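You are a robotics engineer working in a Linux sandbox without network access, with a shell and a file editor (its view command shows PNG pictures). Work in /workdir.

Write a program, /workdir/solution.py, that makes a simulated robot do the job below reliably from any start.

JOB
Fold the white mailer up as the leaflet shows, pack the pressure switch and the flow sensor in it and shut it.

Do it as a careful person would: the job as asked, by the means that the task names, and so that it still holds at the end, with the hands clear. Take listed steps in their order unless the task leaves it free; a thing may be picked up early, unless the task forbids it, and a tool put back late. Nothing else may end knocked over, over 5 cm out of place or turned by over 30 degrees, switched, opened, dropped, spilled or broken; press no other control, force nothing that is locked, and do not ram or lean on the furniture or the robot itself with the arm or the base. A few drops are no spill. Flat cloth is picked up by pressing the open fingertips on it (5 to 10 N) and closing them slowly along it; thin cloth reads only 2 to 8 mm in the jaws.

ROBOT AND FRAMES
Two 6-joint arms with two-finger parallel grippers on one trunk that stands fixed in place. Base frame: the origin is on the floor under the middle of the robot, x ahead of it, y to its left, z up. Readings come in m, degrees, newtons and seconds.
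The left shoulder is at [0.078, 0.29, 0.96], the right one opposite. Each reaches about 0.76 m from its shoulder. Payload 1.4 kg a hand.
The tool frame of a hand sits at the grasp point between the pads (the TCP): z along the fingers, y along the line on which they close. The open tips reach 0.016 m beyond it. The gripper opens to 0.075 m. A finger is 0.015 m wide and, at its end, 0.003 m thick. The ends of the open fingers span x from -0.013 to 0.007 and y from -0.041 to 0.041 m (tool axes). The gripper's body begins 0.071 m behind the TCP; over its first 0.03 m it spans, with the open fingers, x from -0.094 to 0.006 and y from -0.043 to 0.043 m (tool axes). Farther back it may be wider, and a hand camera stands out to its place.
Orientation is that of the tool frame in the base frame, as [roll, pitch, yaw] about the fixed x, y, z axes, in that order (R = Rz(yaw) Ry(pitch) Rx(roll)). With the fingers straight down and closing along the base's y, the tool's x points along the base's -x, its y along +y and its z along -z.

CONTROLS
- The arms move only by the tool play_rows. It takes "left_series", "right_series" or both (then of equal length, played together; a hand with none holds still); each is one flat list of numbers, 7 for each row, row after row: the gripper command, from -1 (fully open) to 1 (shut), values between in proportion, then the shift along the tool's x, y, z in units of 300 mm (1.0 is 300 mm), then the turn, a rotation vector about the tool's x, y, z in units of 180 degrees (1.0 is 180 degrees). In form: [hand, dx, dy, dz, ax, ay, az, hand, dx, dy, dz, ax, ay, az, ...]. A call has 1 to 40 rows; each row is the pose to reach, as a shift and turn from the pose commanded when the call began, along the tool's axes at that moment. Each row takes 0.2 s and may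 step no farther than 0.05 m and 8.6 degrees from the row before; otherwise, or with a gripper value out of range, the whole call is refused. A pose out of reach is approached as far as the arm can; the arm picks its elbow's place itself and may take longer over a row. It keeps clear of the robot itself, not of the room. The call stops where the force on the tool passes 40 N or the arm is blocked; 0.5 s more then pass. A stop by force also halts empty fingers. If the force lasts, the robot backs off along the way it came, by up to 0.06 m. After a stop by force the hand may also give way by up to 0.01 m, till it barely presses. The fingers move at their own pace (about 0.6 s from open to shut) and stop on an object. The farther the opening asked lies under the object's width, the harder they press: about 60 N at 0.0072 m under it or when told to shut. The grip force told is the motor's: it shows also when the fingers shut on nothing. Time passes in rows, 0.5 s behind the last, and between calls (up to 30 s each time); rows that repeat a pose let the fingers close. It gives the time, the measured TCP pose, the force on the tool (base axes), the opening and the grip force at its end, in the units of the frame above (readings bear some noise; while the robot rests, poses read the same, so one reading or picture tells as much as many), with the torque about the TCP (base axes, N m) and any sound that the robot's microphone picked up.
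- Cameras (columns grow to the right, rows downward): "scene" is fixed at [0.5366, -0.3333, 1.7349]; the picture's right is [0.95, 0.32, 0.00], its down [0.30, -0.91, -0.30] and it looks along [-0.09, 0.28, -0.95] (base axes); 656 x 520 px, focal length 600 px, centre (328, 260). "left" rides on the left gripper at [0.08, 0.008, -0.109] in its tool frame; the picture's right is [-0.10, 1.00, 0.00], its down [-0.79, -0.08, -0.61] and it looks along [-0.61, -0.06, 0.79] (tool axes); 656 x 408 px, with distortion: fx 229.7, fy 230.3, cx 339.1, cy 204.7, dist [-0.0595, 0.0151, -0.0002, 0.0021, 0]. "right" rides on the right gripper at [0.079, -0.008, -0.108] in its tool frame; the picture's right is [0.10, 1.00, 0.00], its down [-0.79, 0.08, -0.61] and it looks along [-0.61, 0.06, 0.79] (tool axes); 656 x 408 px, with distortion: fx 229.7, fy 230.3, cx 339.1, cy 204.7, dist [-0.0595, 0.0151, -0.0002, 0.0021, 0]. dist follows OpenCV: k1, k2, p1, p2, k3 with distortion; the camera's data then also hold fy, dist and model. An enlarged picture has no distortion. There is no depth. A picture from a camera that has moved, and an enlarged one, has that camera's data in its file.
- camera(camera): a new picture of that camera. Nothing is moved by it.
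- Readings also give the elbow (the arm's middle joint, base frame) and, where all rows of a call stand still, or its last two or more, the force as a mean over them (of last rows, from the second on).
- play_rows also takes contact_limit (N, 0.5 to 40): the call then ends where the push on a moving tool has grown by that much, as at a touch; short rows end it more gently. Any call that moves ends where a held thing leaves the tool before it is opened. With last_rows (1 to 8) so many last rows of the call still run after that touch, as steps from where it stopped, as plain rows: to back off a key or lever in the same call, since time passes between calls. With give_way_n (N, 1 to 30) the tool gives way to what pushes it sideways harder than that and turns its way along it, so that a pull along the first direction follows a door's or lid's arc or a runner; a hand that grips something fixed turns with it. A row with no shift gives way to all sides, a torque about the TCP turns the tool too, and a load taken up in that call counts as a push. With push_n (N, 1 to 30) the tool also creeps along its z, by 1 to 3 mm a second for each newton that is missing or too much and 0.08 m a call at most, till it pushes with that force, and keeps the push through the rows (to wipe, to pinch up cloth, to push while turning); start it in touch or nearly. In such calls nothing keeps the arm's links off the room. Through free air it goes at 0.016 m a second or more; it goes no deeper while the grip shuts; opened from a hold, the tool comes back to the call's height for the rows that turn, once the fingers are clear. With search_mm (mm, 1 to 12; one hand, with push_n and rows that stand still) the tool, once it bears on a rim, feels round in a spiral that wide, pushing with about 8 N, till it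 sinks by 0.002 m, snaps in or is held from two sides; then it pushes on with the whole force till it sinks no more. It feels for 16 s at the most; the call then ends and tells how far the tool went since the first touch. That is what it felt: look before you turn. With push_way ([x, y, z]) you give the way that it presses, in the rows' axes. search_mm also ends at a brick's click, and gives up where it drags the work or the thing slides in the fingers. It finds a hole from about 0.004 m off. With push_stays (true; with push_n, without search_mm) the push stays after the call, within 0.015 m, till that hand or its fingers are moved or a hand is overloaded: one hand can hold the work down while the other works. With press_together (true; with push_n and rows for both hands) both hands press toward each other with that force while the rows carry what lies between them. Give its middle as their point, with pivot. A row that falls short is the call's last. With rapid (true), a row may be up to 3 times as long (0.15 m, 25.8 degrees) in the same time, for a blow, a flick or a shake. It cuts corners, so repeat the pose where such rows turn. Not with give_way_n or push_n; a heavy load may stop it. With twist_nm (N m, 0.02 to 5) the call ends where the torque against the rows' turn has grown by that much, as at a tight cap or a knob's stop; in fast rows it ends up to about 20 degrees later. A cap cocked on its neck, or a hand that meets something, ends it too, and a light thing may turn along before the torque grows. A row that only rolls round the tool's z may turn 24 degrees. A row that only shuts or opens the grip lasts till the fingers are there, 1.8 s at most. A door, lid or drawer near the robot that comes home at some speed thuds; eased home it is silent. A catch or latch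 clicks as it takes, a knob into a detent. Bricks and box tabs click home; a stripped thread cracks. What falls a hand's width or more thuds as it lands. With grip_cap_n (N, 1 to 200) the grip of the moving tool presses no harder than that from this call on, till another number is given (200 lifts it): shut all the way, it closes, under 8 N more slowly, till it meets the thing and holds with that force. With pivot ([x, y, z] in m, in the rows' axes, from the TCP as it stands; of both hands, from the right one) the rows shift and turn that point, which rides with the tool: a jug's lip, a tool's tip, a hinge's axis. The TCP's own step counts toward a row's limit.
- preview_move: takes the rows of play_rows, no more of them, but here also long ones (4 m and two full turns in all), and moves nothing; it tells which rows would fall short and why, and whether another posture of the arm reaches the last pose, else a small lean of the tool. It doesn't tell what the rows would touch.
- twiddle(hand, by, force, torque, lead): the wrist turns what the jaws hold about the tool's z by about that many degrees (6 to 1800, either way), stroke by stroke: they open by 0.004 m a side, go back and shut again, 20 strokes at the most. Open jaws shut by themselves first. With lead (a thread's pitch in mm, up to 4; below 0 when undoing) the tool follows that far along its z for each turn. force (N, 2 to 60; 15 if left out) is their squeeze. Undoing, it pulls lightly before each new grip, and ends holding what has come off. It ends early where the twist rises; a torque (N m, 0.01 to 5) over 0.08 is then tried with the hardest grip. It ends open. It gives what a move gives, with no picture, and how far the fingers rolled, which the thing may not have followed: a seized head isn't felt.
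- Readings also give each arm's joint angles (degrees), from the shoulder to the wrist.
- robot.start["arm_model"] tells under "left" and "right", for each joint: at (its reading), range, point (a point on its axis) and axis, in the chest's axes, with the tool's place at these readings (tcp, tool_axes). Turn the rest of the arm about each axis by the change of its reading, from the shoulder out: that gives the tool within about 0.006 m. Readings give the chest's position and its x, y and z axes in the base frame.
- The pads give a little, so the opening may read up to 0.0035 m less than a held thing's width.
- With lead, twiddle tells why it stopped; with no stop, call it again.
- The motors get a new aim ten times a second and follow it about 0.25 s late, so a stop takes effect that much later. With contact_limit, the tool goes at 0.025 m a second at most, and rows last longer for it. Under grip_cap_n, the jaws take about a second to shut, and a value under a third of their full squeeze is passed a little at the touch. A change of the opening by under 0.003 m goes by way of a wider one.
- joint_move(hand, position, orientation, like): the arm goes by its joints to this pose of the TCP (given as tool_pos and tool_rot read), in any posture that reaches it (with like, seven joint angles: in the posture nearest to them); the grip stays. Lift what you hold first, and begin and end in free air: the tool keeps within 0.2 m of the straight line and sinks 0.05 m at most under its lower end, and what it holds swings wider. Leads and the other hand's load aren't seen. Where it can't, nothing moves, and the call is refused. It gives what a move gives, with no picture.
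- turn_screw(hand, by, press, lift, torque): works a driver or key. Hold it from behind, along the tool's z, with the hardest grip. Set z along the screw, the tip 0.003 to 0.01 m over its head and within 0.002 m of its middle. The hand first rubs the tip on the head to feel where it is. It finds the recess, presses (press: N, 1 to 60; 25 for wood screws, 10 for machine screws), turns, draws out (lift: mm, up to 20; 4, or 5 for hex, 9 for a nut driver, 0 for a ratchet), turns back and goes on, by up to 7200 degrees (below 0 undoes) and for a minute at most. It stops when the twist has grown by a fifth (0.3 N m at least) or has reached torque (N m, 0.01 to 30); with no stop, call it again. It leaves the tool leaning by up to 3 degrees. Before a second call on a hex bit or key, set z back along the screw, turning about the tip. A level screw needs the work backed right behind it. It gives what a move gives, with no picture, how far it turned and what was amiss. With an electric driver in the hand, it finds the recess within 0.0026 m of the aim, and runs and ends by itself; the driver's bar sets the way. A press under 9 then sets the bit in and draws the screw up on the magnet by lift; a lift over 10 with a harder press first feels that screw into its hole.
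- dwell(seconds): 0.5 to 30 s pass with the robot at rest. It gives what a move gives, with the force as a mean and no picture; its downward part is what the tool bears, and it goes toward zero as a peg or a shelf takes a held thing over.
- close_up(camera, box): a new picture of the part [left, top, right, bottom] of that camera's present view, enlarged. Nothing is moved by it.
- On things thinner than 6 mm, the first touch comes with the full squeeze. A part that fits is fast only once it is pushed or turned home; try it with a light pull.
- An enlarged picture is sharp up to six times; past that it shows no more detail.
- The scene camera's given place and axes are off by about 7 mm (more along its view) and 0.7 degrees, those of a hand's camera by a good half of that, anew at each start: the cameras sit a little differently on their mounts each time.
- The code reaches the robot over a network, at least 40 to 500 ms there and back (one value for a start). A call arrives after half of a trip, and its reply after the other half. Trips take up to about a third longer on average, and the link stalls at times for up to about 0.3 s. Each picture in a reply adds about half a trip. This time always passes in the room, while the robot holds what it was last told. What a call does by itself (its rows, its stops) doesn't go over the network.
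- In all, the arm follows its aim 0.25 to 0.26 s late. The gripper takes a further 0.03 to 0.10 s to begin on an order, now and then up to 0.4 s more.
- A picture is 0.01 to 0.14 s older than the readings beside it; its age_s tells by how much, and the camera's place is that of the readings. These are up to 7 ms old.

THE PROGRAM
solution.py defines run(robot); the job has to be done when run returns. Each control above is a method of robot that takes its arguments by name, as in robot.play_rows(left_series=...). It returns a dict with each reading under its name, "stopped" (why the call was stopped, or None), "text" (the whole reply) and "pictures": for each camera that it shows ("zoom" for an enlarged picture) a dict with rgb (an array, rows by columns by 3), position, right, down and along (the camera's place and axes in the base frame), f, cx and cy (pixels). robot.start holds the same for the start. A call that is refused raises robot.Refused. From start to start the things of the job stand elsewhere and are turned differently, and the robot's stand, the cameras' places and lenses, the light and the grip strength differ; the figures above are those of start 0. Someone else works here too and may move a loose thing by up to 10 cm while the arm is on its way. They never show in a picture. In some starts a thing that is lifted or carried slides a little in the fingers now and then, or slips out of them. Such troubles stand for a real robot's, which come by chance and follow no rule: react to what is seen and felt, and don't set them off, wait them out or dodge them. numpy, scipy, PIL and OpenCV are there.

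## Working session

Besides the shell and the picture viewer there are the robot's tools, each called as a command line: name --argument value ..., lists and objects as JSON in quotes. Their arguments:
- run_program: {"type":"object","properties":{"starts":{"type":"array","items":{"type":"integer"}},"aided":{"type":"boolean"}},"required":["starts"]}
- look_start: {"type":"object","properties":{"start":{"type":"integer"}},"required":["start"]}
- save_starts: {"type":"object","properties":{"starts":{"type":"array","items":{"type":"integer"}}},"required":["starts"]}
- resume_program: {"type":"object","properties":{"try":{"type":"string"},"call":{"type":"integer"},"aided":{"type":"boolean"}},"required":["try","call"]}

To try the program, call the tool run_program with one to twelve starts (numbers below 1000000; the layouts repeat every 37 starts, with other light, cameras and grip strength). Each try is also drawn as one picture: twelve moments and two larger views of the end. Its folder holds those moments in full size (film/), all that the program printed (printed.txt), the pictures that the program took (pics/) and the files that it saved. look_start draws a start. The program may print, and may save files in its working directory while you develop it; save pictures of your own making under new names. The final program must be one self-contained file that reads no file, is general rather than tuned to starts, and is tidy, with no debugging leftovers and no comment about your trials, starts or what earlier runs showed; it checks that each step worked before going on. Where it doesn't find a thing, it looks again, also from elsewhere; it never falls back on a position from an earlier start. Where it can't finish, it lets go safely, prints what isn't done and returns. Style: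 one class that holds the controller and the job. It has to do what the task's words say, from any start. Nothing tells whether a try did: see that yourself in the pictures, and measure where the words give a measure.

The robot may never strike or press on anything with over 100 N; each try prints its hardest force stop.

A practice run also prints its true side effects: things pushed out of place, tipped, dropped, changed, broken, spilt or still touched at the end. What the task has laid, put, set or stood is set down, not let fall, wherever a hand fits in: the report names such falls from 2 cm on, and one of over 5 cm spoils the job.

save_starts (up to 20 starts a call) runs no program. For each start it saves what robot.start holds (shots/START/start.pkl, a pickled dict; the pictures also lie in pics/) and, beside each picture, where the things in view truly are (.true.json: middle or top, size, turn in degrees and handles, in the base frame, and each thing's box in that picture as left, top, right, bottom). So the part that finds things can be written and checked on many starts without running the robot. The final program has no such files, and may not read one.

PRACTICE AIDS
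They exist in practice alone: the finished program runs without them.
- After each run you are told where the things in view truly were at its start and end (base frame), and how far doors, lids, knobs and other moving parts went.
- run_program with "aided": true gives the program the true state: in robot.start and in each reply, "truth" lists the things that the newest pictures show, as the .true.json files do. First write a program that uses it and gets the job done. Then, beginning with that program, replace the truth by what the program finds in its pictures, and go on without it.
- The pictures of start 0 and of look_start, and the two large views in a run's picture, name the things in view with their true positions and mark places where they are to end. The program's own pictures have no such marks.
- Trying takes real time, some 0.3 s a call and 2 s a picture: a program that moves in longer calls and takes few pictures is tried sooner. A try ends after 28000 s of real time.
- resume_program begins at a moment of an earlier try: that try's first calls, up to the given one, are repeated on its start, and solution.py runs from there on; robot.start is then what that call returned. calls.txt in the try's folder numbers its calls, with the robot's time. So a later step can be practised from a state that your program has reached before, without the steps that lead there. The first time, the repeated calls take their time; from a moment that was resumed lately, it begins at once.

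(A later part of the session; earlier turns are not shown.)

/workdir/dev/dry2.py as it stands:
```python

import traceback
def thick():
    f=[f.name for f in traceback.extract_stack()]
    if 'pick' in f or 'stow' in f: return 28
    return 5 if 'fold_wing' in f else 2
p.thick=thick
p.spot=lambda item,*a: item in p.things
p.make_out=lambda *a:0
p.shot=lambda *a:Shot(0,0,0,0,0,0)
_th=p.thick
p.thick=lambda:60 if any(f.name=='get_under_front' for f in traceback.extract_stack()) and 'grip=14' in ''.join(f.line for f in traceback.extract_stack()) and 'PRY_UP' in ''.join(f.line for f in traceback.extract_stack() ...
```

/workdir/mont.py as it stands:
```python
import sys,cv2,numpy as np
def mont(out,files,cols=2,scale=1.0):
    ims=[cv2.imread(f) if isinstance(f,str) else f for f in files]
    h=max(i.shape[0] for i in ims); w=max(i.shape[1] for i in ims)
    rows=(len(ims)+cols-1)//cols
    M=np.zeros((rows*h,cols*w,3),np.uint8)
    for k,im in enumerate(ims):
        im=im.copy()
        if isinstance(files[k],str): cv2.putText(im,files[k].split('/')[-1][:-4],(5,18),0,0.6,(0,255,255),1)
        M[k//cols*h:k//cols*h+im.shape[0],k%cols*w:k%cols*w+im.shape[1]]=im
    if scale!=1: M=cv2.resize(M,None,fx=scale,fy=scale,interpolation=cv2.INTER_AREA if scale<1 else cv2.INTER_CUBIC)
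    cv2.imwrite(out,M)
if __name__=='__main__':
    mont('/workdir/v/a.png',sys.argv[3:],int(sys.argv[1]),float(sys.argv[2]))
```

```bash
cd /workdir; cat src/f_class.py
```

```text
# ---------------------------------------------------------------- the controller and the job

Shot = namedtuple("Shot", "camera joints mount view flat pixel")


class Snag(Exception):
    """A step did not go as it should."""


def require(condition, trouble):
    if not condition:
        raise Snag(trouble)


def row_count(a, b, pace):
    """How many rows it takes to get gently from one move to another, by at most pace mm a row."""
    swing = np.abs(solve(a.side, a.hand) - solve(b.side, b.hand))[:5].max()
    return int(max(*np.divide(apart(a.hand, b.hand), (pace, 8.2)), norm(a.force - b.force) / 4.1, 2 * swing / pace)) + 1


def true_camera(camera, joints, mount, faults):
    if camera == SCENE:
        return mount @ nudge(faults)
    return true_hand(camera, joints, faults) @ mount @ nudge(faults[6:12])


class MailerPacker:
    """Drives both arms and does the job."""

    def __init__(self, robot):
        self.robot, self.reading = robot, robot.start
        self.orders = {side: self.read_hand(side) for side in HANDS}
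        self.faults, self.moves = {}, {}
        self.forget_faults()
        self.adrift, self.holders, self.lift = set(HANDS), set(), dict.fromkeys(HANDS, 0)
        self.shape, self.things, self.bench = {"x": 380, "y": 0, "yaw": 0}, {}, None
        self.clicks, self.pinch_at = 0, 6
        self.packed, self.lifted, self.last_pick = {}, set(), None
        self.chance = np.random.default_rng(0)

    # ------------------------------------------------------------ moving

    @property
    def place(self):
        return np.array([self.shape[key] for key in PLACE[:3]], float)

    @property
    def frame(self):
        return lying(*self.place)

    def angle(self, crease):
        return self.shape.get(crease, 0)

    def read_hand(self, side):
        rotation = Rotation.from_euler("xyz", self.reading[HANDS[side] + "_tool_rot"], degrees=True).as_matrix()
        return pose(1e3 * np.array(self.reading[HANDS[side] + "_tool_pos"]) - BENCH * Z, rotation) @ pose(TIP * Z)

    def hand(self, side):
        return true_hand(side, solve(side, self.read_hand(side)), self.faults[side])

    def forget_faults(self):
        self.faults = {camera: np.zeros(len(spread)) for camera, spread in FAULT_SPREAD.items()}
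        self.moves = {side: Move(side, self.hand(side), self.opening(side)) for side in HANDS}

    def opening(self, side):
        return 1e3 * self.reading[HANDS[side] + "_opening"]

    def laden(self, side):
        """Whether a hand has one of the items in its jaws."""
        return self.moves[side].opening == 0 and self.opening(side) > 14

    def held_up(self, side):
        """How far a hand has stayed above where it was sent."""
        return self.hand(side)[2, 3] - self.moves[side].hand[2, 3]

    def balls(self, side):
        return hull(side, solve(side, self.hand(side)), self.opening(side))

    def hold(self, side):
        """A hand's last move, in the mailer's frame."""
        return placed(inv(self.frame), self.moves[side])

    def rest_as_read(self, side):
        """Rows count from the last pose ordered, which is not known after a stop; this orders the pose that the hand has got to."""
        hand, self.orders[side] = HANDS[side], self.read_hand(side)
        self.adrift.add(side)
        with contextlib.suppress(self.robot.Refused):
            self.reading = self.robot.joint_move(hand=hand, position=self.reading[hand + "_tool_pos"],
                                                 orientation=self.reading[hand + "_tool_rot"], like=self.reading[hand + "_joint angles"])
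            if not self.reading["stopped"]:
                self.adrift.remove(side)

    def play(self, rows, grip):
        """Plays rows of {side: (pose as the motors read it, opening)}."""
        for _ in range(len(rows) // 40 + 9):
            batch, series = rows[:40], {}
            for side in rows[0]:
                steps = inv(self.orders[side] @ pose(-TIP * Z)) @ np.array([row[side][0] for row in batch]) @ pose(-TIP * Z)
                jaws = np.clip([1 - 2 * row[side][1] / JAWS for row in batch], -1, 1)
                numbers = np.column_stack([jaws, steps[:, :3, 3] / 300, Rotation.from_matrix(steps[:, :3, :3]).as_rotvec() / np.pi])
                series[HANDS[side] + "_series"] = numbers.ravel().tolist()
            try:
                self.reading = self.robot.play_rows(**series, grip_cap_n=grip)
            except self.robot.Refused as refusal:
                raise Snag(f"a move was refused ({refusal})") from refusal
            self.clicks += "click" in str(self.reading.get("heard"))
            stopped, short = self.reading["stopped"] or "", re.findall(r"short by ([\d.]+) m and ([\d.]+) deg", self.reading["text"])
            harmless = not stopped or "left the tool" in stopped
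            self.orders.update({side: order for side, (order, _) in batch[-1].items()})
            for side in (batch[0] if harmless else HANDS) if stopped or short else []:
                self.rest_as_read(side)
            require(harmless, stopped)
            require(all(float(way) < 0.012 and float(angle) < 8 for way, angle in short), "an arm could not follow")
            last = int((re.findall(r"row (\d+)", stopped or self.reading["text"]) or [1])[0])
            done = np.clip(last, 1, len(batch)) - bool(stopped) if stopped or short else len(batch)
            rows = self.in_short_rows(rows[done:])
            if not rows:
                return
        raise Snag("a move was stopped again and again")

    def in_short_rows(self, rows):
        short, last = [], dict(self.orders)
        for row in rows:
            ends = {side: (last[side] @ pose(-TIP * Z), order @ pose(-TIP * Z)) for side, (order, _) in row.items()}
            count = int(max(max(np.divide(apart(*pair), (47, 8.4))) for pair in ends.values())) + 1
            parts = {side: between(*pair, np.arange(1, count + 1) / count) @ pose(TIP * Z) for side, pair in ends.items()}
            short += [{side: (parts[side][k], row[side][1]) for side in row} for k in range(count)]
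            last.update({side: order for side, (order, _) in row.items()})
        return short

    def go(self, beats, pace=14, grip=200):
        """Makes moves given in the world frame."""
        moves, rows = dict(self.moves), []
        sides = {move.side for beat in beats for move in moves_of(beat)}
        for beat in beats:
            before, moves = moves, {**moves, **{move.side: move for move in moves_of(beat)}}
            pairs = [(before[side], moves[side]) for side in sides]
            count = max(row_count(a, b, pace) for a, b in pairs)
            shares, orders = np.arange(1, count + 1) / count, {}
            for a, b in pairs:
                joints = true_joints(a.side, pose(self.lift[a.side] * Z) @ between(a.hand, b.hand, shares), self.faults[a.side])
                require((joints > JOINT_RANGE[:, 0] - (3, 3, -12, 3, 3, 3)).all() and (joints < JOINT_RANGE[:, 1] + 3).all(), "a place is out of reach")
                pushes = np.outer(1 - shares, np.r_[a.force, a.moment]) + np.outer(shares, np.r_[b.force, b.moment])
                orders[a.side] = chain(a.side, joints + strain(a.side, joints, pushes))[0]
            rows += [{side: (orders[side][k], moves[side].opening) for side in sides} for k in range(count)]
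        try:
            self.play(self.in_short_rows(rows), grip)
        except Snag:
            self.moves = {side: Move(side, self.hand(side), self.opening(side) * (self.opening(side) > 10)) for side in HANDS}
            raise
        self.moves = moves

    def bear(self, beats):
        """Makes moves that press on the bench, where the arms are stiff.

        After each, the force read corrects the hand's height; a hand that drags something pulls the harder the more it lags.
        """
        done, pulls = 0, dict.fromkeys(HANDS, 0)
        for count, beat in enumerate(beats, 1):
            pressing = [move for move in beat if move.force[2] < -5]
            drags = {move.side: norm(move.force[:2]) > 2 for move in beat}
            if pressing or count == len(beats):
                self.go(beats[done:count - 1] + [[move._replace(force=move.force + drags[move.side] * pulls[move.side]) for move in beat]])
                done = count
            for side, hand, _, force, _ in pressing:
                excess = self.reading[HANDS[side] + "_ft_force"][2] + force[2] - 2
                self.lift[side] = np.clip(self.lift[side] + excess / 4, -5, 8)
                pulls[side] = np.clip(pulls[side] + drags[side] * (hand - self.hand(side))[:3, 3] * (0.12, 0.12, 0), -9, 9)

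    def perform(self, act, goal=None, feel=False, **manner):
        """Does an act on the mailer, which may take it to another place, and notes what becomes of it."""
        start, shape, beats = self.place, dict(self.shape), []
        for beat in act:
            if isinstance(beat, dict):
                shape.update(beat)
            elif isinstance(beat, float):
                shape.update(zip(PLACE, on_way(start, goal, beat)))
            else:
                beats.append([placed(lying(*(shape[key] for key in PLACE[:3])), move) for move in moves_of(beat)])
        (self.bear if feel else self.go)(beats, **manner)
        self.shape = shape

    def travel(self, move):
        """Takes a hand through free air to a move given in the world frame, round all that is in the way; an item is carried low."""
        side, faults, self.lift[move.side] = move.side, self.faults[move.side], 0
        start, goal = (true_joints(side, m.hand, faults) for m in (self.moves[side], move))
        card, other, radii = cKDTree(card_points(self.shape)), self.balls(-side), BALL_RADII.copy()
        radii[0] += 38 * self.laden(side)

        def room(joints):
            balls = hull(side, solve(side, true_hand(side, joints, faults)), move.opening)
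            near = np.minimum(card.query(balls, distance_upper_bound=70)[0], balls[..., 2]) - radii
            low = np.maximum(10, 35 - balls[:, 0, 2] / 10 * self.laden(side))
            return np.min([near.min(1), self.things_room(balls, radii), arms_room(balls, other), own_room(balls),
                           22 + 4 * joint_room(joints).min(1), low], 0)

        spread = self.chance.normal(size=(300, 6)) * self.chance.uniform(0.2, 1.5, (300, 1)) * (18, 14, 18, 22, 22, 10)
        on_the_way = start + self.chance.random((300, 1)) * (goal - start)
        shifted = pose(self.chance.normal((0, 0, 50), 60, (300, 3))) @ chain(side, on_the_way)[0]
        detours = np.vstack([on_the_way + spread - (0, 8, 0, 0, 0, 0), solve(side, shifted)])
        corners, lack = route(start, goal, room, 22, np.array([1.5, 1.5, 2, 3, 4, 8]), detours)
        require(lack < 16, f"the {HANDS[side]} arm has no free way")
        hands = true_hand(side, np.vstack([line(a, b, 0.25) for a, b in zip(corners, corners[1:])]), faults)
        effort = np.cumsum(np.max(np.divide(apart(hands[:-1], hands[1:]), [[38], [7.3]]), 0))
        rows = np.searchsorted(effort, np.linspace(0, effort[-1], int(effort[-1]) + 2)[1:-1])
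        openings = [max(move.opening, self.moves[side].opening)] * 2 + [move.opening] * len(rows)
        self.go([Move(side, hand, opening) for hand, opening in zip(hands[rows], openings)] + [move], pace=45)
        if side in self.adrift:
            self.rest_as_read(side)
            self.go([move])

    def begin(self, act, **manner):
        """Travels to an act's first move and does the rest of it."""
        self.travel(placed(self.frame, act[0]))
        if act[1:]:
            self.perform(act[1:], **manner)

    def gather(self, moves):
        """Takes both free hands to their moves, given in the mailer's frame."""
        def room(move):
            return arms_room(hull(move.side, solve(move.side, move.hand), move.opening), self.balls(-move.side))

        first, second = sorted((placed(self.frame, move) for move in moves), key=room, reverse=True)
        if min(room(first), arms_room(*map(self.balls, HANDS))) < 15:
            self.park_both()
        self.travel(first)
        self.travel(second)

    def park(self, side):
        parked = true_hand(side, PARKED, self.faults[side])
        if apart(parked, self.moves[side].hand)[0] > 20:
            self.travel(Move(side, parked))

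    def park_both(self):
        with contextlib.suppress(Snag):
            self.park(RIGHT)
        self.park(LEFT)
        self.park(RIGHT)

    # ------------------------------------------------------------ finding room

    def bench_room(self, points):
        """How far points lie inside the part of the bench that things were seen to lie on."""
        return -(points[..., :2] @ self.bench[:, :2].T + self.bench[:, 2]).max(-1)

    def things_room(self, points, radii=0):
        return (np.min([body_room(points)] + [block_room(block, points) + 3 for block in self.things.values()], 0) - radii).min(-1)

    def mailer_room(self, frames, shape):
        on_bench = self.bench_room(carry(frames, PANELS["floor"].outline)).min(-1) + 25
        outline = np.maximum(outline_points(shape, 20), (-np.inf, -np.inf, 7))
        return np.minimum(self.things_room(carry(frames, outline)), on_bench)

    def leeway(self, act, goals, together=True):
        """For each goal of the mailer: an act's least leeway in joint ranges and clearances (1 is enough), and how cramped it is in all."""
        least, cramp, alive = np.full(len(goals), 9.0), np.zeros(len(goals)), np.arange(len(goals))

        def note(leeway, weight=1):
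            least[alive] = np.minimum(least[alive], leeway)
            cramp[alive] += weight * np.exp(-2 * np.maximum(leeway, -30))

        def scenes():
            frames, done = frames_at(goals), {}
            for beat in act:
                if isinstance(beat, float):
                    frames, done = frames_at(on_way(self.place, goals, beat)), {}
                elif isinstance(beat, dict):
                    yield frames, beat
                elif any(m.side not in done or max(np.divide(apart(m.hand, done[m.side].hand), (15, 6))) > 1 for m in moves_of(beat)):
                    done.update({move.side: move for move in moves_of(beat)})
                    yield frames, moves_of(beat)

        for frames, beat in scenes():
            for move in [] if isinstance(beat, dict) else beat:
                faults = self.faults[move.side]
                note(joint_room(solve(move.side, inv(shoulder_seat(faults)) @ frames[alive] @ move.hand) - faults[:6]).min(1) / 6)
                alive = alive[least[alive] >= min(-1.5, least[alive].max() - 1)]
        shape, arms = self.shape, {}
        for frames, beat in scenes():
            if isinstance(beat, dict):
                shape = {**shape, **beat}
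                note(self.mailer_room(frames[alive], shape) / 12, 8 if shares_in(act) else 1)
                alive = alive[least[alive] >= min(-1.5, least[alive].max() - 1)]
        alive = alive[np.argsort(cramp[alive])[:2000]]
        alive = alive[::len(alive) // 700 + 1]
        for frames, beat in scenes():
            for move in [] if isinstance(beat, dict) else beat:
                arms[move.side] = hull(move.side, solve(move.side, frames[alive] @ move.hand), move.opening)
                note((self.things_room(arms[move.side], BALL_RADII) - 4) / 10)
            if together and len(arms) == 2 and not isinstance(beat, dict):
                note((arms_room(arms[LEFT], arms[RIGHT]) - 4) / 10)
        return goals[alive], least[alive], cramp[alive]

    def hand_leeway(self, side, hands, item, mind_mailer):
        """A hand's leeway (1 is enough) at each of these poses on an item."""
        moves = picking(side, hands, 55)
        least = joint_room(true_joints(side, np.array([move.hand for move in moves[:3] + moves[-1:]]), self.faults[side])).min((0, 2)) / 6
        alive = np.flatnonzero(least > 0)
        balls = hull(side, solve(side, hands[alive]), moves[0].opening)
        rooms = [block_room(block, balls) for name, block in self.things.items() if name not in (item, TRAY)]
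        rooms += [body_room(balls)] + mind_mailer * [cKDTree(card_points(self.shape)).query(balls, distance_upper_bound=70)[0]]
        below = np.minimum(balls[..., 2], block_room(self.things[TRAY], balls)) - BALL_RADII
        least[alive] = np.min([least[alive], (np.min(rooms, 0) - BALL_RADII).min(1) / 10, below[:, FINGERS:].min(1) / 8], 0)
        return least

    def fits_here(self, act):
        return self.leeway(act, self.place[None])[1][0]

    def station(self, act, places=STATIONS, together=True, drawback=lambda places: 0):
        """The best goal for the mailer in an act, and the act's leeway with it. A way that the act takes it is bent round things."""
        def ranked(act, goals):
            goals, least, cramp = self.leeway(act, goals, together)
            way = np.diff([on_way(self.place, goals, share) for share in (0, 0.5, 1)], axis=0)
            order = np.argsort(cramp + drawback(goals) + norm(way * (1, 1, 2), axis=2).sum(0) / 1500)
            return goals[order], least[order]

        goals, least = ranked(act, places)
        if shares_in(act) and least[0] < 2:
            goals = np.pad(np.vstack([goals[:40:4], ranked(act[shares_in(act)[-1]:], places)[0][::12]]), ((0, 0), (0, 3)))
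            for spread in (1, 0.6, 0.3):
                changes = spread * self.chance.normal(size=(4000 // len(goals), *goals.shape)) * (12, 12, 5, 45, 45, 18)
                goals, least = (column[:30] for column in ranked(act, np.vstack([goals, *(goals + changes)])))
        return goals[0], least[0]

    # ------------------------------------------------------------ looking

    def shot(self, camera, around=None):
        """A picture from a camera; given points, it is enlarged around them."""
        if around is None:
            picture = self.robot.camera(camera=CAMERAS[camera])["pictures"][CAMERAS[camera]]
        else:
            scene = self.robot.start["pictures"]["scene"]
            whole = make_view(scene, camera_pose(scene) @ nudge(self.faults[SCENE]), None) if camera == SCENE else self.shot(camera).view
            at, size = pixels(whole, around), np.array(whole.tone.shape[::-1])
            half = size / 2 * np.clip(1.1 * (np.ptp(at, axis=0) / size).max() + 0.05, 0.2, 0.9)
            middle = np.clip((at.min(0) + at.max(0)) / 2, half, size - half)
            picture = self.robot.close_up(camera=CAMERAS[camera], box=np.r_[middle - half, middle + half].astype(int).tolist())["pictures"]["zoom"]
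        joints, mount = None, camera_pose(picture)
        if camera != SCENE:
            joints, mount = solve(camera, self.read_hand(camera)), inv(self.read_hand(camera)) @ mount
        eye = true_camera(camera, joints, mount, self.faults[camera])
        balls = np.vstack([np.column_stack([self.balls(side), BALL_RADII]) for side in HANDS])
        return Shot(camera, joints, mount, make_view(picture, eye, balls[norm(balls[:, :3] - eye[:3, 3], axis=1) > 50]), None, None)

    def look(self, *sides, doubt=5, unsure=()):
        """Looks where the mailer is and how its creases stand, with these hands' cameras and the scene's.

        The creases named in unsure are sought over their whole range.
        """
        views = [self.shot(side).view for side in sides] + [self.shot(SCENE, card_points(self.shape)).view]
        return self.make_out(views, doubt, unsure)

    def make_out(self, views, doubt, unsure):
        def spread(shape, doubt):
            return {"x": doubt, "y": doubt, "yaw": doubt / 2, "z": 1, **play_of(shape)}

        def gauged(sight):
            shape = dict(sight.shape)
            for name in unsure:
                angles = [shape.get(name, 0), *(range(0, 100, 2) if name in ("front", "back", "lid") else range(0, 130, 4))]
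                shape[name] = max(angles, key=lambda angle: (matches(sight.views, {**shape, name: angle}, 3)[0] - 0.5).sum())
            return fit(sight.views, shape, spread(shape, 3))

        sight = gauged(fit(views, self.shape, spread(self.shape, doubt)))
        for view in views[:-1] + [None] if sight.agreement < 0.68 else []:
            swing = 84 if self.angle("lid") > 60 else 180  # The shut mailer looks alike from the front and from behind.
            found = find_mailer(view or self.shot(SCENE).view, self.shape, play_of(self.shape), 150, swing).shape
            sight = max(sight, gauged(fit(views, found, spread(found, 4))), key=lambda s: s.count * s.agreement)
        require(sight.agreement > 0.55, "the mailer could not be made out")
        before = self.place
        self.shape = {**sight.shape, "z": 0, "yaw": before[2] + wrap(sight.shape["yaw"] - before[2])}
        return norm((self.place - before) * (1, 1, 1.5))

    def vantage(self, side, target):
        """A steep view of a point from a place that the hand can well get to."""
        moves = [viewpoint(side, target, outward(side, target) + heading, lean, distance)
                 for lean, distance, heading in itertools.product(range(15, 70, 10), (380, 460, 560), (0, -25, 25))]
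        return moves[np.argmax(np.minimum(self.view_leeway(side, moves), 1))]

    def view_leeway(self, side, moves):
        joints = solve(side, np.array([move.hand for move in moves]))
        balls = hull(side, joints)
        room = np.minimum(self.things_room(balls, BALL_RADII), arms_room(balls, self.balls(-side)))
        return np.min([joint_room(joints).min(1) / 4, room / 45, own_room(balls) / 35], 0)

    def calibration_views(self, side):
        """Views of the blank from postures as unlike each other as may be."""
        moves = []
        for heading, lean, distance, roll, x, y in self.chance.uniform((-45, 0, 270, -65, -25, 15), (45, 60, 360, 65, 25, 65), (600, 6)):
            target = carry(self.frame, (x, y, 0))
            moves.append(viewpoint(side, target, outward(side, target) + heading, lean, distance, roll))
        joints = solve(side, np.array([move.hand for move in moves]))
        good = np.flatnonzero(self.view_leeway(side, moves) > 1)
        require(len(good) > 8, "there is no room to look at the blank")
        chosen = [good[norm(joints[good] - joints[good].mean(0), axis=1).argmin()]]
        while len(chosen) < 8:
            chosen.append(good[norm((joints[good, None] - joints[chosen]) * (1, 1, 1, 1, 1, 0.6), axis=2).min(1).argmax()])
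        return [moves[k] for k in chosen[:1] + sorted(chosen[1:], key=lambda k: joints[k, 5])]

    def calibrate(self, shots):
        """Finds the faults of arms and cameras, and the blank's place, that make all shots of the flat blank agree; tells whether there are such."""
        spread = np.concatenate(list(FAULT_SPREAD.values()))

        def unpack(numbers):
            return dict(zip(FAULT_SPREAD, np.split(numbers[3:] * spread, (15, 30))))

        def misses(numbers):
            faults, blank = unpack(numbers), lying(*numbers[:3])
            eyes = [true_camera(s.camera, s.joints, s.mount, faults[s.camera]) for s in shots]
            return [pixels(s.view._replace(pose=eye), carry(blank, s.flat)) - s.pixel for s, eye in zip(shots, eyes)]

        first = np.r_[self.place, np.concatenate(list(self.faults.values())) / spread]
        best = least_squares(lambda numbers: np.r_[0.7 * np.vstack(misses(numbers)).ravel(), numbers[3:]], first, loss="soft_l1", f_scale=2).x
        agree = np.abs(best[3:]).max() < 4.5 and all(np.median(norm(miss, axis=1)) < 3 for miss in misses(best))
        if agree:
            self.faults, self.shape = unpack(best), dict(zip(PLACE, best[:3]))
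        return agree

    def blank_in(self, shot, reach, swing=180):
        """A shot with the blank's edges marked in it, as a list of one; or an empty list."""
        lean = 0.7 if shot.camera == SCENE else 3.5
        sight = find_mailer(shot.view, self.shape, {"z": 12, "tip": lean, "roll": lean}, reach, swing)
        sight = fit([shot.view], sight.shape, {"x": 4, "y": 4, "yaw": 2, "z": 6, "tip": lean / 2, "roll": lean / 2})
        edges = visible_edges(shot.view, sight.shape)
        seen = np.flatnonzero(matches([shot.view], sight.shape)[0] > 0.5)[::12]
        return [shot._replace(flat=edges.flat[seen], pixel=edges.pixel[seen])] if sight.agreement > 0.7 and sight.count > 120 else []

    def survey(self):
        """Finds the blank and what stands around it, and measures the arms and cameras against the blank."""
        self.forget_faults()
        self.park_both()
        shots = self.blank_in(self.shot(SCENE), 360)
        for side in [] if shots else HANDS:
            self.travel(viewpoint(side, np.array([400., 0, 0]), 40 * side, 30, 480))
            shots += self.blank_in(self.shot(side), 360)
            self.park(side)
        require(shots, "the mailer was not found")
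        self.shape = fit_blank(shots[0])
        self.find_surroundings()
        shots = self.blank_in(self.shot(SCENE, card_points(self.shape)), 60, 24) or shots
        for side in HANDS:
            for move in self.calibration_views(side):
                with contextlib.suppress(Snag):
                    self.travel(move)
                    more = shots + self.blank_in(self.shot(side), 100, 24)
                    shots = more if self.calibrate(more) else shots
            self.park(side)
            require(sum(shot.camera == side for shot in shots) >= 5, f"the {HANDS[side]} camera did not make the blank out")
        require(self.look() < 4, "the pictures of the blank do not agree")
        self.find_surroundings()

    def find_surroundings(self):
        self.things.pop(TRAY, None)
        found = {}
        for camera in (SCENE, RIGHT, LEFT):
            if camera != SCENE:
                self.travel(viewpoint(camera, np.array([560., 60, 0]), 30 * camera, 45, 560))
            view = self.shot(camera).view
            found = {LEAFLET: found.get(LEAFLET) or find_leaflet(view, self.place[:2]),
                     TRAY: found.get(TRAY) or find_block(view, TRAY, self.place, 700, 0)}
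            self.things.update({name: block for name, block in found.items() if block})
            if camera != SCENE:
                self.park(camera)
            if all(found.values()):
                break
        require(all(found.values()), "the tray or the leaflet was not found")
        tray, leaflet = (carry(found[name].frame, CORNERS * found[name].size) for name in (TRAY, LEAFLET))
        self.bench = ConvexHull(np.vstack([card_points(self.shape), tray, leaflet])[:, :2]).equations
        view = self.shot(SCENE, tray).view
        self.things.update({item: block for item in ITEMS for block in [find_block(view, item, tray.mean(0), 150)] if block})
```

```bash
cd /workdir; grep -n "def lid_hold" src/d_acts.py; sed -n '/^def swinging_tuck/,$p' src/d_acts.py; grep -n -A8 "^def tuck_hold\|^def shallow_lid_hold\|^def taking\|^def leaving\|^def carrying" src/d_acts.py; cat src/e_plan.py | head -80
```

```text
152:def lid_hold(side, shape):
def swinging_tuck(shape):
    """The right hand takes the tuck from the side and turns it over, while the left one holds the lid."""
    def pinch(angle):
        return tuck_hold(RIGHT, {**shape, "tuck": angle})

    begun = shape.get("tuck", 0)
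    return (taking(pinch(begun), 70, 38) + [led(shallow_lid_hold(LEFT, shape), press=6)] + [pinch(a) for a in (*np.linspace(begun, 104, 8), 90, 75, 60)]
            + leaving(pinch(53), 70, 30) + [{"tuck": 53}])


def wing_jaws(side, shape, u, ahead, opening=0, v=None):
    """The pushing finger's tip at u, so far ahead of the lid; the other finger is behind it."""
    spot = (side * u, v or 144 + (u - 53) * 0.3)
    return Move(side, in_panel("lid", shape, spot, (-side * cos(24), -sin(24)), (0, -1), ahead - opening / 2), opening)


def swinging_wing(side, shape, hold):
    """The jaws take a wing and swing it round its crease."""
    def pinch(angle):
        return Move(side, in_panel(("wing", side), {**shape, ("wing", side): angle}, (side * 92, 146), (-side * cos(24), -sin(24)), (0, -1)))

    begun = shape.get(("wing", side), 0)
    return (taking(pinch(begun), 75, 38) + [led(hold, press=4)] + [pinch(a) for a in (*np.linspace(begun, 90, 7), 75, 60)]
            + leaving(pinch(48), 50, 22) + [{("wing", side): 47}])


def wing_sweep(side, shape):
    """A finger sweeps the wing on, and the jaws end up pressing it flat on the lid."""
    def jaws(a):
        reach = np.interp(shape["lid"], (15, 45), (30, 18)) * sin(a)
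        move = wing_jaws(side, shape, 72 + (30 if a < 90 else 26) * cos(a), reach - 4 * cos(a), reach + 24, np.interp(a, (90, 160), (149, 143)))
        return move._replace(force=-2 * side * (a > 80) * sin(a) * X)

    return ([wing_jaws(side, shape, 135, 30, 36, 170), wing_jaws(side, shape, 118, 17, 42, 160)] + [jaws(a) for a in range(40, 161, 20)]
            + [wing_jaws(side, shape, 51, 7, 24)] + [wing_hold(side, shape)] * 3)


def flattening_wing(side, shape, hold):
    moves = wing_sweep(side, shape)
    return (moves[:2] + [(move, braced(hold, move, 6)) for move in moves[2:-4]] + [moves[-4]] + [(move, led(hold)) for move in moves[-3:]]
            + [{("wing", side): 172}])


def flattening_wings(shape):
    """Both wings are swept at once, so that the mailer stays in its place without being held."""
    return list(zip(*(wing_sweep(side, shape) for side in HANDS))) + [{("wing", side): 172 for side in HANDS}]


def wing_hold(side, shape):
    return wing_jaws(side, shape, 53, 1.5)


def tilting_lid(shape):
    """Both hands bring the lid forward, and the back wall with it, till the roots of the wings are between the side walls."""
    ends = (shape["back"], shape["lid"]), (91, max(41, shape["lid"]))
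    stages = [{"back": back, "lid": lid} for back, lid in np.linspace(*ends, 4)[1:]]
    return [beat for stage in stages for beat in (stage, tuple(wing_hold(side, {**shape, **stage}) for side in HANDS))]


def off_wing(side, shape):
    return [wing_jaws(side, shape, *numbers) for numbers in ((53, 1.5), (55, 9, 18), (62, 14, 26), (80, 14, 26, 160), (125, 10, 26, 185))] + [{("wing", side): 95}]


TUCK_U = 17  # Beside the front wall's thumb notch.


def astride(front_finger, lean, opening, force):
    """The right hand with one finger ahead of the other, the front one at a point."""
    hand = pose(front_finger) @ turn(X, lean) @ aim(opening / 2 * Y, leaning(180, 20), X)
    return Move(RIGHT, hand, opening, np.array(force, float))


def tuck_jaws(shape, lean, gap, force=(0, 0, 0), behind=0):
    """One finger on the outside of the tuck, the other one that gap behind the lid."""
    front = off_panel("tuck", shape, (TUCK_U, 242), CARD / 2 + behind)
    normal = folded("lid", shape)[:3, 2]
    span = (off_panel("lid", shape, (0, 150), CARD / 2) - front) @ normal / (turn(X, lean)[:3, 1] @ normal)
    return astride(front, lean, min(72, max(0, span) + gap), force)


def folding_tuck(hold, shape):
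    def jaws(a):
        force = np.interp(a, (60, 105), (1, 4)) * np.array([0, -cos(0.85 * a + 42), -sin(0.85 * a + 42)])
        return tuck_jaws({**shape, "tuck": a}, 20, np.interp(a, (80, 102), (12, 0)), force)

    begun = np.clip(shape["tuck"], 0, 45)
    start = tuck_jaws({**shape, "tuck": begun - 3}, 20, 20, behind=6)
    return [backed(start, 40, start.opening), start] + [(jaws(a), braced(hold, jaws(a), 3)) for a in np.linspace(begun, 105, 6)] + [{"tuck": 108}]


def lowering_lid(hold, shape):
    """Both hands swing the lid down till the tuck's edge is inside the front wall."""
    jaws = {lid: tuck_jaws({**shape, "lid": lid, "tuck": 113}, 20 + 0.6 * (lid - 43), 3, (0, 3, -2)) for lid in (43, 50, 57, 63, 68)}
    return [(move, braced(led(hold, refold("lid", shape, lid=lid)), move, 2)) for lid, move in jaws.items()] + [{"lid": 68}]


def shutting(hold, shape):
    """The right hand's back finger takes the lid over and presses it home; its front finger then sets the front wall upright."""
    def finger(lid, press, lean=5, opening=55):
        tip = off_panel("lid", {**shape, "lid": lid}, (TUCK_U, 174.6), CARD / 2)
        return astride(tip - opening * turn(X, lean)[:3, 1], lean, opening, -press * Z)

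    def drawn(distance, rise):
        return led(backed(hold, distance, 18), pose(-rise * folded("lid", shape)[:3, 2]))

    return ([(finger(69, 4, 30, 44), led(hold)), finger(69, 4, 15, 50), finger(69, 4), drawn(0, 5), drawn(10, 6), drawn(50, 10), drawn(70, 20)]
            + [finger(78, 5), finger(85, 6), finger(90, 8), finger(92, 12), finger(92, 12), finger(92, 10, 18, 58)] + [finger(92, 10, 18, 37)] * 3
            + [finger(92, 6, 18, 58), finger(88, 0, 18, 58), finger(45, 0, 18, 58), led(finger(45, 0, 18, 58), pose((95, 0, 25)))]
            + [{"lid": 91, "tuck": 90, ("wing", LEFT): 95, ("wing", RIGHT): 95}])
37:def taking(hold, distance=75, opening=38):
38-    """Open jaws come on to the card and shut; close to the bench they open less."""
39-    opening = np.clip(2 * (hold.hand[2, 3] - 9) / (abs(hold.hand[2, 1]) + 0.01), 22, opening)
40-    return [backed(hold, distance, opening), backed(hold, 0, opening), backed(hold, 0, 0)]
41-
42-
43:def leaving(hold, distance=75, opening=32):
44-    return taking(hold, distance, opening)[::-1]
45-
46-
47-def in_panel(name, shape, spot, along, camera_side, ahead=0):
48-    """A hand that lies in a panel's plane, so that its jaws close on the card."""
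49-    return folded(name, shape) @ aim((*spot, CARD / 2 + ahead), (*along, 0), (*camera_side, 0))
50-
51-
--
156:def shallow_lid_hold(side, shape):
157-    """A hold that keeps the fingers' struts out of the tuck's way."""
158-    return Move(side, in_panel("lid", shape, (side * 60, 160), (-side * cos(31), -sin(31)), (0, -1)))
159-
160-
161:def tuck_hold(side, shape):
162-    return Move(side, in_panel("tuck", shape, (side * 40, 228), (-side * cos(12), -sin(12)), (0, -1)))
163-
164-
165-def ear_hold(side, shape):
166-    return Move(side, in_panel(("back ear", side), shape, (side * 99, 87), (-side * cos(40), -sin(40)), (0, -1)))
167-
168-
169-def wall_hold(side, _):
--
185:def carrying(hold):
186-    return [beat for share in np.linspace(0, 1, 13)[1:] for beat in (share, {}, led(hold))]
187-
188-
189-def steadying(side, back):
190-    """The hand on the lid stands the back wall at an angle and presses down along it."""
191-    return lid_hold(side, {"back": back})._replace(force=-8 * np.array([0, cos(back), sin(back)]) - 0.05 * (back - 70) * Y)
192-
193-


# ---------------------------------------------------------------- where there is room to work

TRUNK = Block(pose((0, 0, 785 - BENCH)), (330, 820, 75), 0)
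STATIONS = np.array(list(itertools.product(range(270, 600, 10), range(-200, 310, 12), range(-150, 20, 4))), float)


def block_room(block, points):
    """Distance of points from a block; inside, it is below 0 by the way to the nearest side."""
    into = inv(block.frame @ pose(block.size[2] / 2 * Z))
    beyond = np.abs(into[:3, :3] @ points.reshape(-1, 3).T + into[:3, 3:]) - np.array(block.size)[:, None] / 2
    return np.where(beyond.max(0) > 0, norm(np.maximum(beyond, 0), axis=0), beyond[:2].max(0)).reshape(points.shape[:-1])


def body_room(points):
    """Distance of points from the robot's trunk and its post."""
    return np.minimum(block_room(TRUNK, points), norm(points[..., :2], axis=-1) - 34)


def own_room(balls):
    """Room between a hand and its own upper arm and shoulder."""
    shoulder = 2 * balls[..., -4, :] - balls[..., -1, :]
    spine = np.concatenate([np.linspace(shoulder, balls[..., -1, :], 8), np.linspace(shoulder, shoulder - 110 * Z, 4)])
    return (norm(balls[..., :-20, :] - spine[..., None, :], axis=-1) - BALL_RADII[:-20] - 50).min((0, -1))


def arms_room(balls, others):
    squares = (balls ** 2).sum(-1)[..., None] + (others ** 2).sum(-1)[..., None, :] - 2 * balls @ np.swapaxes(others, -1, -2)
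    return (np.sqrt(np.abs(squares)) - SHY_RADII - SHY_RADII[:, None]).min((-1, -2))


def frames_at(places):
    return pose(places[:, :3] * (1, 1, 0)) @ turn(Z, places[:, 2])


def on_way(start, goals, share):
    """The mailer's place at a share of its way. A goal is a place; three more numbers may tell how far the way to it bulges."""
    bulge = goals[..., 3:] if goals.shape[-1] > 3 else 0
    return start + share * (goals[..., :3] - start) + 4 * share * (1 - share) * bulge


def line(start, end, step):
    return np.linspace(start, end, int(np.abs((end - start) / step).max()) + 2)


def route(start, goal, room, wanted, step, detours):
    """The corners of a way from start to goal that keeps the wanted room (less near its ends), by up to two detours; and what it lacks."""
    ends = room(np.array([start, goal]))

    def lack(a, b):
        points = line(a, b, step)
        near_ends = [have - 2 + np.abs((points - end) / step).max(1) for end, have in zip((start, goal), ends)]
        return max(0, (np.minimum(wanted, np.minimum(*near_ends)) - room(points)).max())

    best = (lack(start, goal), [start, goal])
    tried = []
    for via in sorted(detours, key=lambda via: norm((via - start) / step) + norm((via - goal) / step)):
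        if not best[0] or len(tried) > 300:
            break
        if lack(via, via) < 3:
            tried.append((via, lack(start, via), lack(via, goal)))
            best = min(best, (max(tried[-1][1:]), [start, via, goal]), key=lambda way: way[0])
    firsts, seconds = (sorted(tried, key=lambda entry: entry[leg])[:10] for leg in (1, 2))
    for (a, first, _), (b, _, last) in itertools.product(firsts, seconds):
        if max(first, last) < best[0]:
            best = min(best, (max(first, last, lack(a, b)), [start, a, b, goal]), key=lambda way: way[0])
    return best[::-1]
```

View /workdir/runs/136_start138/film.png

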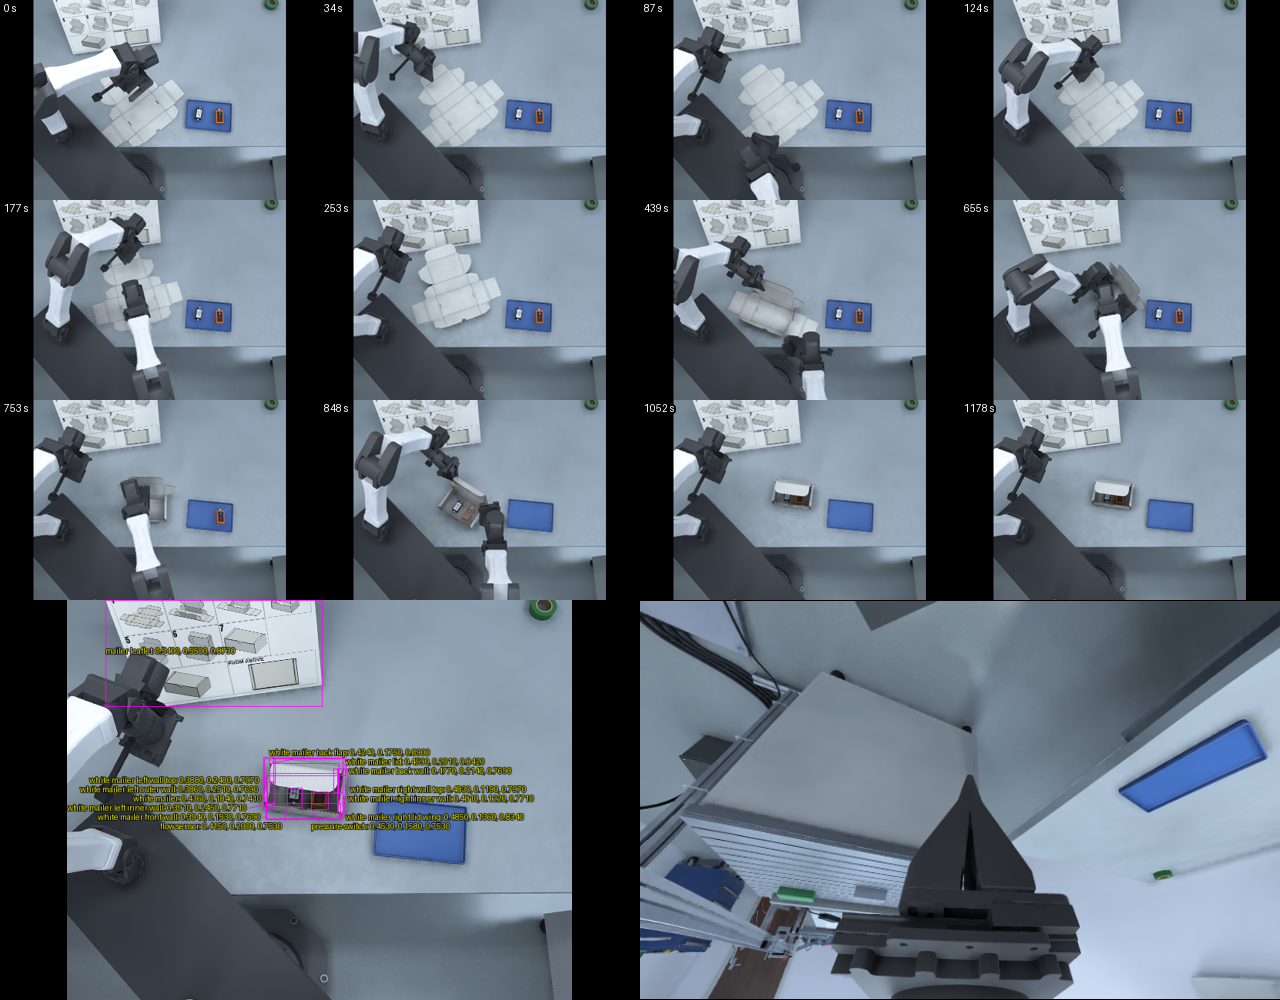

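```bash
cd /workdir; tail -130 runs/136_start138/calls.txt | cut -c1-130 | head -75; sed -n 1,200p dev/tools.py
```

```text
290 754.0 s camera
291 754.6 s close_up
292 760.0 s play_rows
293 760.3 s camera
294 760.9 s close_up
295 765.8 s play_rows
296 766.1 s camera
297 766.7 s camera
298 767.3 s close_up
299 769.4 s play_rows
300 771.6 s play_rows
301 773.9 s play_rows
302 775.6 s play_rows
303 778.5 s play_rows
304 778.8 s camera
305 779.3 s close_up
306 782.0 s play_rows
307 783.8 s play_rows
308 787.5 s play_rows
309 787.9 s camera
310 788.5 s camera
311 789.1 s close_up
312 789.7 s camera
313 790.2 s close_up
314 795.1 s play_rows
315 798.5 s play_rows
316 798.8 s camera
317 799.3 s close_up
318 803.5 s play_rows
319 815.0 s play_rows
320 819.5 s play_rows
321 819.8 s camera
322 820.4 s close_up
323 831.0 s play_rows
324 831.3 s camera
325 831.9 s close_up
326 835.7 s play_rows
327 836.1 s camera
328 836.6 s close_up
329 847.6 s play_rows
330 853.7 s play_rows
331 856.4 s play_rows
332 870.8 s play_rows
333 874.6 s play_rows
334 878.9 s play_rows
335 879.3 s camera
336 879.8 s close_up
337 894.1 s play_rows
338 899.0 s play_rows
339 903.3 s play_rows
340 903.6 s camera
341 904.1 s close_up
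342 914.6 s play_rows
343 923.3 s play_rows
344 927.2 s play_rows
345 929.8 s play_rows
346 941.9 s play_rows
347 946.2 s play_rows
348 950.8 s play_rows
349 951.1 s camera
350 951.6 s close_up
351 966.1 s play_rows
352 971.8 s play_rows
353 976.3 s play_rows
354 976.6 s camera
355 977.2 s close_up
356 991.3 s play_rows
357 997.5 s play_rows
358 1002.1 s play_rows
359 1002.4 s camera
360 1002.9 s close_up
361 1007.0 s play_rows
362 1009.9 s play_rows
363 1012.4 s play_rows
364 1016.9 s play_rows
import glob,json,pickle,sys,time,os
os.environ["OMP_NUM_THREADS"]=os.environ["OPENBLAS_NUM_THREADS"]="1"
open('/tmp/all.py','w').write(''.join(open(f).read() for f in sorted(glob.glob('/workdir/src/*.py')))); exec(compile(open('/tmp/all.py').read(),'/tmp/all.py','exec'))
np.set_printoptions(precision=1,suppress=True,linewidth=220)
sys.path.insert(0,'/workdir')
from mont import mont
TRUE={'front':'front wall','back':'back wall','lid':'lid','tuck':'tuck flap'}
for _s,_n in HANDS.items(): TRUE.update({('front ear',_s):_n+' front ear',('back ear',_s):_n+' back ear',('outer',_s):_n+' outer wall',('top',_s):_n+' wall top',('inner',_s):_n+' inner wall',('wing',_s):_n+' lid wing'})
def short(k): return k if isinstance(k,str) else {'front ear':'fe','back ear':'be','outer':'out','inner':'in'}.get(k[0],k[0])+'LR'[k[1]>0]
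def fmt(d,p=0): return ' '.join(f'{short(k)}={v:.{p}f}' for k,v in d.items())
def load(f):
    p=json.load(open(f[:-3]+'json')); p['rgb']=cv2.imread(f)[:,:,::-1].copy(); return p
def read_pose(r,s): return pose(1e3*np.array(r[HANDS[s]+'_tool_pos'])-BENCH*Z,Rotation.from_euler('xyz',r[HANDS[s]+'_tool_rot'],degrees=True).as_matrix())@pose(TIP*Z)
def arm_balls(r,faults):
    return np.vstack([np.c_[hull(s,solve(s,true_hand(s,solve(s,read_pose(r,s)),faults[s])),r[HANDS[s]+'_opening']*1e3),BALL_RADII] for s in HANDS])
def draw(view,shape,k=1,balls=False):
    im=cv2.resize(view.rgb[:,:,::-1],None,fx=k,fy=k); e=visible_edges(view,shape); m=matches([view],shape)[0]
    for p,a in zip(e.pixel,m): cv2.circle(im,tuple((((p+.5)*k-.5)*16).astype(int)),16,(0,255,0) if a>.4 else (0,0,255),-1,16,4)
    if balls:
        for b in view.balls:
            d=b[:3]-view.pose[:3,3]; A=aim(b[:3],d,np.array([.3,.5,.7])); t=np.arange(0,360,20); P=pixels(view,carry(A,np.c_[cos(t),sin(t),0*t]*b[3]))
            if P.min()>-5e3: cv2.polylines(im,[(P*k).astype('i4')],True,(255,200,0),1)
    return im
def world(s):
    """a packer with the true layout of start s"""
    L=pickle.load(open('/workdir/v/layouts.pkl','rb'))[s]; F,T,cam=pickle.load(open(f'/workdir/v/leaf{s}.pkl','rb'))
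    if s==22: F=lying(500,380,-47)
    if s==17: T=lying(472,-98,46)
    p=MailerPacker.__new__(MailerPacker); p.faults={k:np.zeros(15) for k in HANDS}; p.L=L
    p.things={'leaflet':Block(F@turn(X,60)@pose((0,151,-100)),(420,302,100),0),TRAY:Block(T@pose(-3*Z),(190,125,14),0)}
    for k in(SWITCH,SENSOR):
        if k.split()[1] in L: p.things[k]=Block(pose(4*Z)@lying(*L[k.split()[1]]),BLOCKS[k],0)
    p.shape=dict(zip(PLACE,L['mailer']))
    p.bench=ConvexHull(np.vstack([card_points(p.shape),carry(F,SHEET_CORNERS),carry(T,CORNERS*BLOCKS[TRAY])])[:,:2]).equations
    return p
def study(act,starts=range(37),S=None):
    S=STATIONS if S is None else S; o=[]
    for s in starts:
        G,m,c=world(s).leeway(act,S); o.append(f'{s}:{m.max():.1f}/{(m>1).sum()}@'+','.join(f'{v:.0f}' for v in G[c.argmin()]))
    print('  '.join(o),flush=True)
def why(p,act,place,lim=1.5):
    F=lying(*place); A={}; W={}
    def rec(k,v,i):
        if v<W.get(k,(lim,))[0]: W[k]=(round(float(v),1),i)
    sh={}
    for i,b in enumerate(act):
        if isinstance(b,float): F=lying(*(p.place+b*(place-p.place))); continue
        if isinstance(b,dict): sh.update(b); rec('card',p.mailer_room(F[None],sh)[0]/12,i); continue
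        for m in moves_of(b):
            q=true_joints(m.side,F@m.hand,p.faults[m.side]); n='LR'[m.side>0]
            for j,v in enumerate(joint_room(q)): rec(f'{n}j{j+1}'+'-+'[int(q[j]>JOINT_RANGE[j].mean())],v/6,i)
            A[m.side]=hull(m.side,solve(m.side,F@m.hand),m.opening)
            for k,B in dict(p.things,trunk=TRUNK).items(): rec(n+k,((block_room(B,A[m.side])-BALL_RADII).min()-4)/10,i)
            rec(n+'table',(A[m.side][FINGERS:,2]-BALL_RADII[FINGERS:]).min()/5,i)
        if len(A)==2: rec('arms',(arms_room(A[-1],A[1])-4)/10,i)
    rec('bench',(p.bench_room(carry(F,PANELS["floor"].outline)).min()+25)/12,0)
    print(place,W)
def clear(act,shape,name=''):
    """least room of palm/camera balls from the card and bench, and of fingers from the bench"""
    shape=dict(shape); o=[]
    for i,b in enumerate(act):
        if isinstance(b,dict): shape.update(b)
        elif not isinstance(b,float):
            T=cKDTree(card_points(shape))
            for m in moves_of(b):
                B=carry(m.hand,PALM_BALLS[:,:3]); d=T.query(B)[0]-PALM_BALLS[:,3]-1.5; f=FINGER_BALLS[:,:3]+m.opening/2*Y; f=carry(m.hand,np.vstack([f[1:],f[1:]*(1,-1,1)]))
                o.append((d.min(),(B[:,2]-PALM_BALLS[:,3]).min(),(f[:,2]-np.tile(FINGER_BALLS[1:,3],2)).min(),i))
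    o=np.array(o); print(name,*[f'{n} {o[:,k].min():.0f}@{o[o[:,k].argmin(),3]:.0f}' for k,n in enumerate(('card','bench','fingers'))])
def state(run,key):
    st=pickle.loads(pickle.load(open(glob.glob('/workdir/runs/'+run+('' if '_' in run else '_*')+'/marks.pkl')[0],'rb'))[key])[1]
    p=MailerPacker.__new__(MailerPacker); p.__dict__.update(st); p.moves={k:Move(*v) for k,v in p.moves.items()}; p.things={k:Block(*v) for k,v in p.things.items()}; return p
def looks(run):
    return pickle.load(open(f'/workdir/runs/{run}/looks.pkl','rb'))
def views_of(L):
    out=[]
    for v in L['views']:
        rgb=cv2.imdecode(v[0],1); m=make_view(dict(rgb=rgb,f=1,cx=0,cy=0),np.eye(4),None); out.append(View(m[0],m[1],*v[1:]))
    return out
def pic_of(run,call):
    """the picture file taken by a camera/close_up call"""
    calls=[l.split() for l in open(f'/workdir/runs/{run}/calls.txt') if l[0].isdigit()]
    k=sum(c[-1]=='close_up' for c in calls if int(c[0])<=call)
    return sorted(glob.glob(f'/workdir/runs/{run}/pics/*zoom.png'))[k-1]
def yaw_of(frame): return atan(frame[1, 0], frame[0, 0])
```

```bash
cd /workdir; cat dev/dry3.py; wc -l dev/dry.py; sed -n 1,140p dev/dry.py
```

```text
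"""dry3.py FIRST LAST runs: kinematics only, from a logged state"""
import sys; A=sys.argv[1:]; sys.argv=sys.argv[:1]
exec(open('/workdir/dev/dry.py').read().replace("for i,(w,st,_) in enumerate(p.steps()[:last+1])","for i,(w,st,_) in [x for x in enumerate(p.steps()[:last+1]) if x[0]==0 or x[0]>=FIRST]").replace("W=world(s)","run=s; s=int(run.split('start')[1])%37; W=state(run,FIRST); W.things[TRAY].frame[2,3]=0; W.L=world(s).L").replace("print(s,","print(run,"))
FIRST=int(A[0])
def job(r): dry(r,int(A[1]))
from multiprocessing import Pool
R=[d.split('/')[-1] for a in A[2:] for d in sorted(glob.glob(f'/workdir/runs/{a}')) if FIRST in pickle.load(open(d+'/marks.pkl','rb'))]
Pool(2).map(job,R,1)
50 dev/dry.py
"""dry.py LAST starts... : kinematics only"""
exec(open('/workdir/dev/tools.py').read())
import traceback
def dry(s,last,verbose=False):
    W=world(s); log=[]
    class Fake:
        class Refused(Exception): pass
        start=pickle.load(open(f'/workdir/shots/{s}/start.pkl','rb')); t=0; n=0
        def __init__(f): f.r={k:v for k,v in f.start.items() if k!='pictures'}; f.r.update(stopped=None,text='')
        def play_rows(f,**k):
            for side,h in HANDS.items():
                if h+'_series' in k:
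                    R=np.reshape(k[h+'_series'],(-1,7)); assert len(R)<=40; r=R[-1]; T=read_pose(f.r,side)@pose(-TIP*Z)@nudge(np.r_[r[1:4]*300,r[4:]*180])
                    f.r.update({h+'_tool_pos':(T[:3,3]+BENCH*Z)/1e3,h+'_tool_rot':Rotation.from_matrix(T[:3,:3]).as_euler('xyz',degrees=True),h+'_opening':max((1-r[0])/2*.075,p.thick()/1e3)})
            f.r.update({h+'_ft_force':[0,0,15] for h in HANDS.values()}); f.t+=len(R)*.2+.8; f.n+=1; return dict(f.r,heard='click')
        def joint_move(f,**k): return dict(f.r)
        def dwell(f,seconds): f.t+=seconds; return dict(f.r)
    p=MailerPacker(Fake()); p.looks=0; p.W=W; p.log=log; p.thick=lambda:2
    def survey():
        p.shape,p.things,p.bench=W.shape,W.things,W.bench
        for side in HANDS: p.park(side)
    def look(*a,**k): p.looks+=len(a)+1; return 0
    p.survey=survey; p.look=look; real=p.station; go=p.go; where=lambda:'/'.join([f.name for f in traceback.extract_stack() if hasattr(MailerPacker,f.name)][:-1])
    def trayroom(act,g):
        if not shares_in(act): return ''
        o=np.maximum(outline_points(p.shape,4),(-np.inf,-np.inf,7)); d=block_room(p.things[TRAY],carry(frames_at(np.array([on_way(p.place,g,s) for s in np.linspace(0,1,60)])),o)).min(1)
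        return '' if d.min()>25 else '[T%.0f>%.0f]'%(d[0],d.min())
    def station(*a,**k):
        r=real(*a,**k); t='%.1f@%.0f,%.0f,%.0f'%(r[1],*r[0][:3])+trayroom(a[0],r[0]); t in log or log.append(t); return r
    def spygo(*a,**k):
        go(*a,**k); d=arms_room(p.balls(-1),p.balls(1))
        if d<3: log.append(f'ARMS{d:.0f}:'+where())
    p.station=station; p.go=spygo; sl=p.slide; p.slide=lambda g:(log.append('s'),sl(g))
    def spyroute(*a):
        r=ROUTE(*a)
        if r[1]>6: log.append('lack%.0f:'%r[1]+where())
        return r
    globals()['route']=spyroute
    if os.path.exists('/workdir/dev/dry2.py'): exec(open('/workdir/dev/dry2.py').read(),{**globals(),'p':p,'s':s})
    t=time.process_time()
    try:
        for i,(w,st,_) in enumerate(p.steps()[:last+1]): st(); log.append(f'|{i}')
    except Snag as e: log.append(f'SNAG {e} {[f.name for f in traceback.extract_tb(e.__traceback__)][1:-1]}')
    print(s,*log[1:],f't={p.robot.t:.0f} n={p.robot.n} pics={p.looks} cpu={time.process_time()-t:.0f}',flush=True)
    return p
ROUTE=route
def job(s): dry(s,int(sys.argv[1]))
if __name__=='__main__' and len(sys.argv)>1:
    from multiprocessing import Pool
    Pool(2).map(job,[int(a) for a in sys.argv[2:]] or range(37),1)
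```

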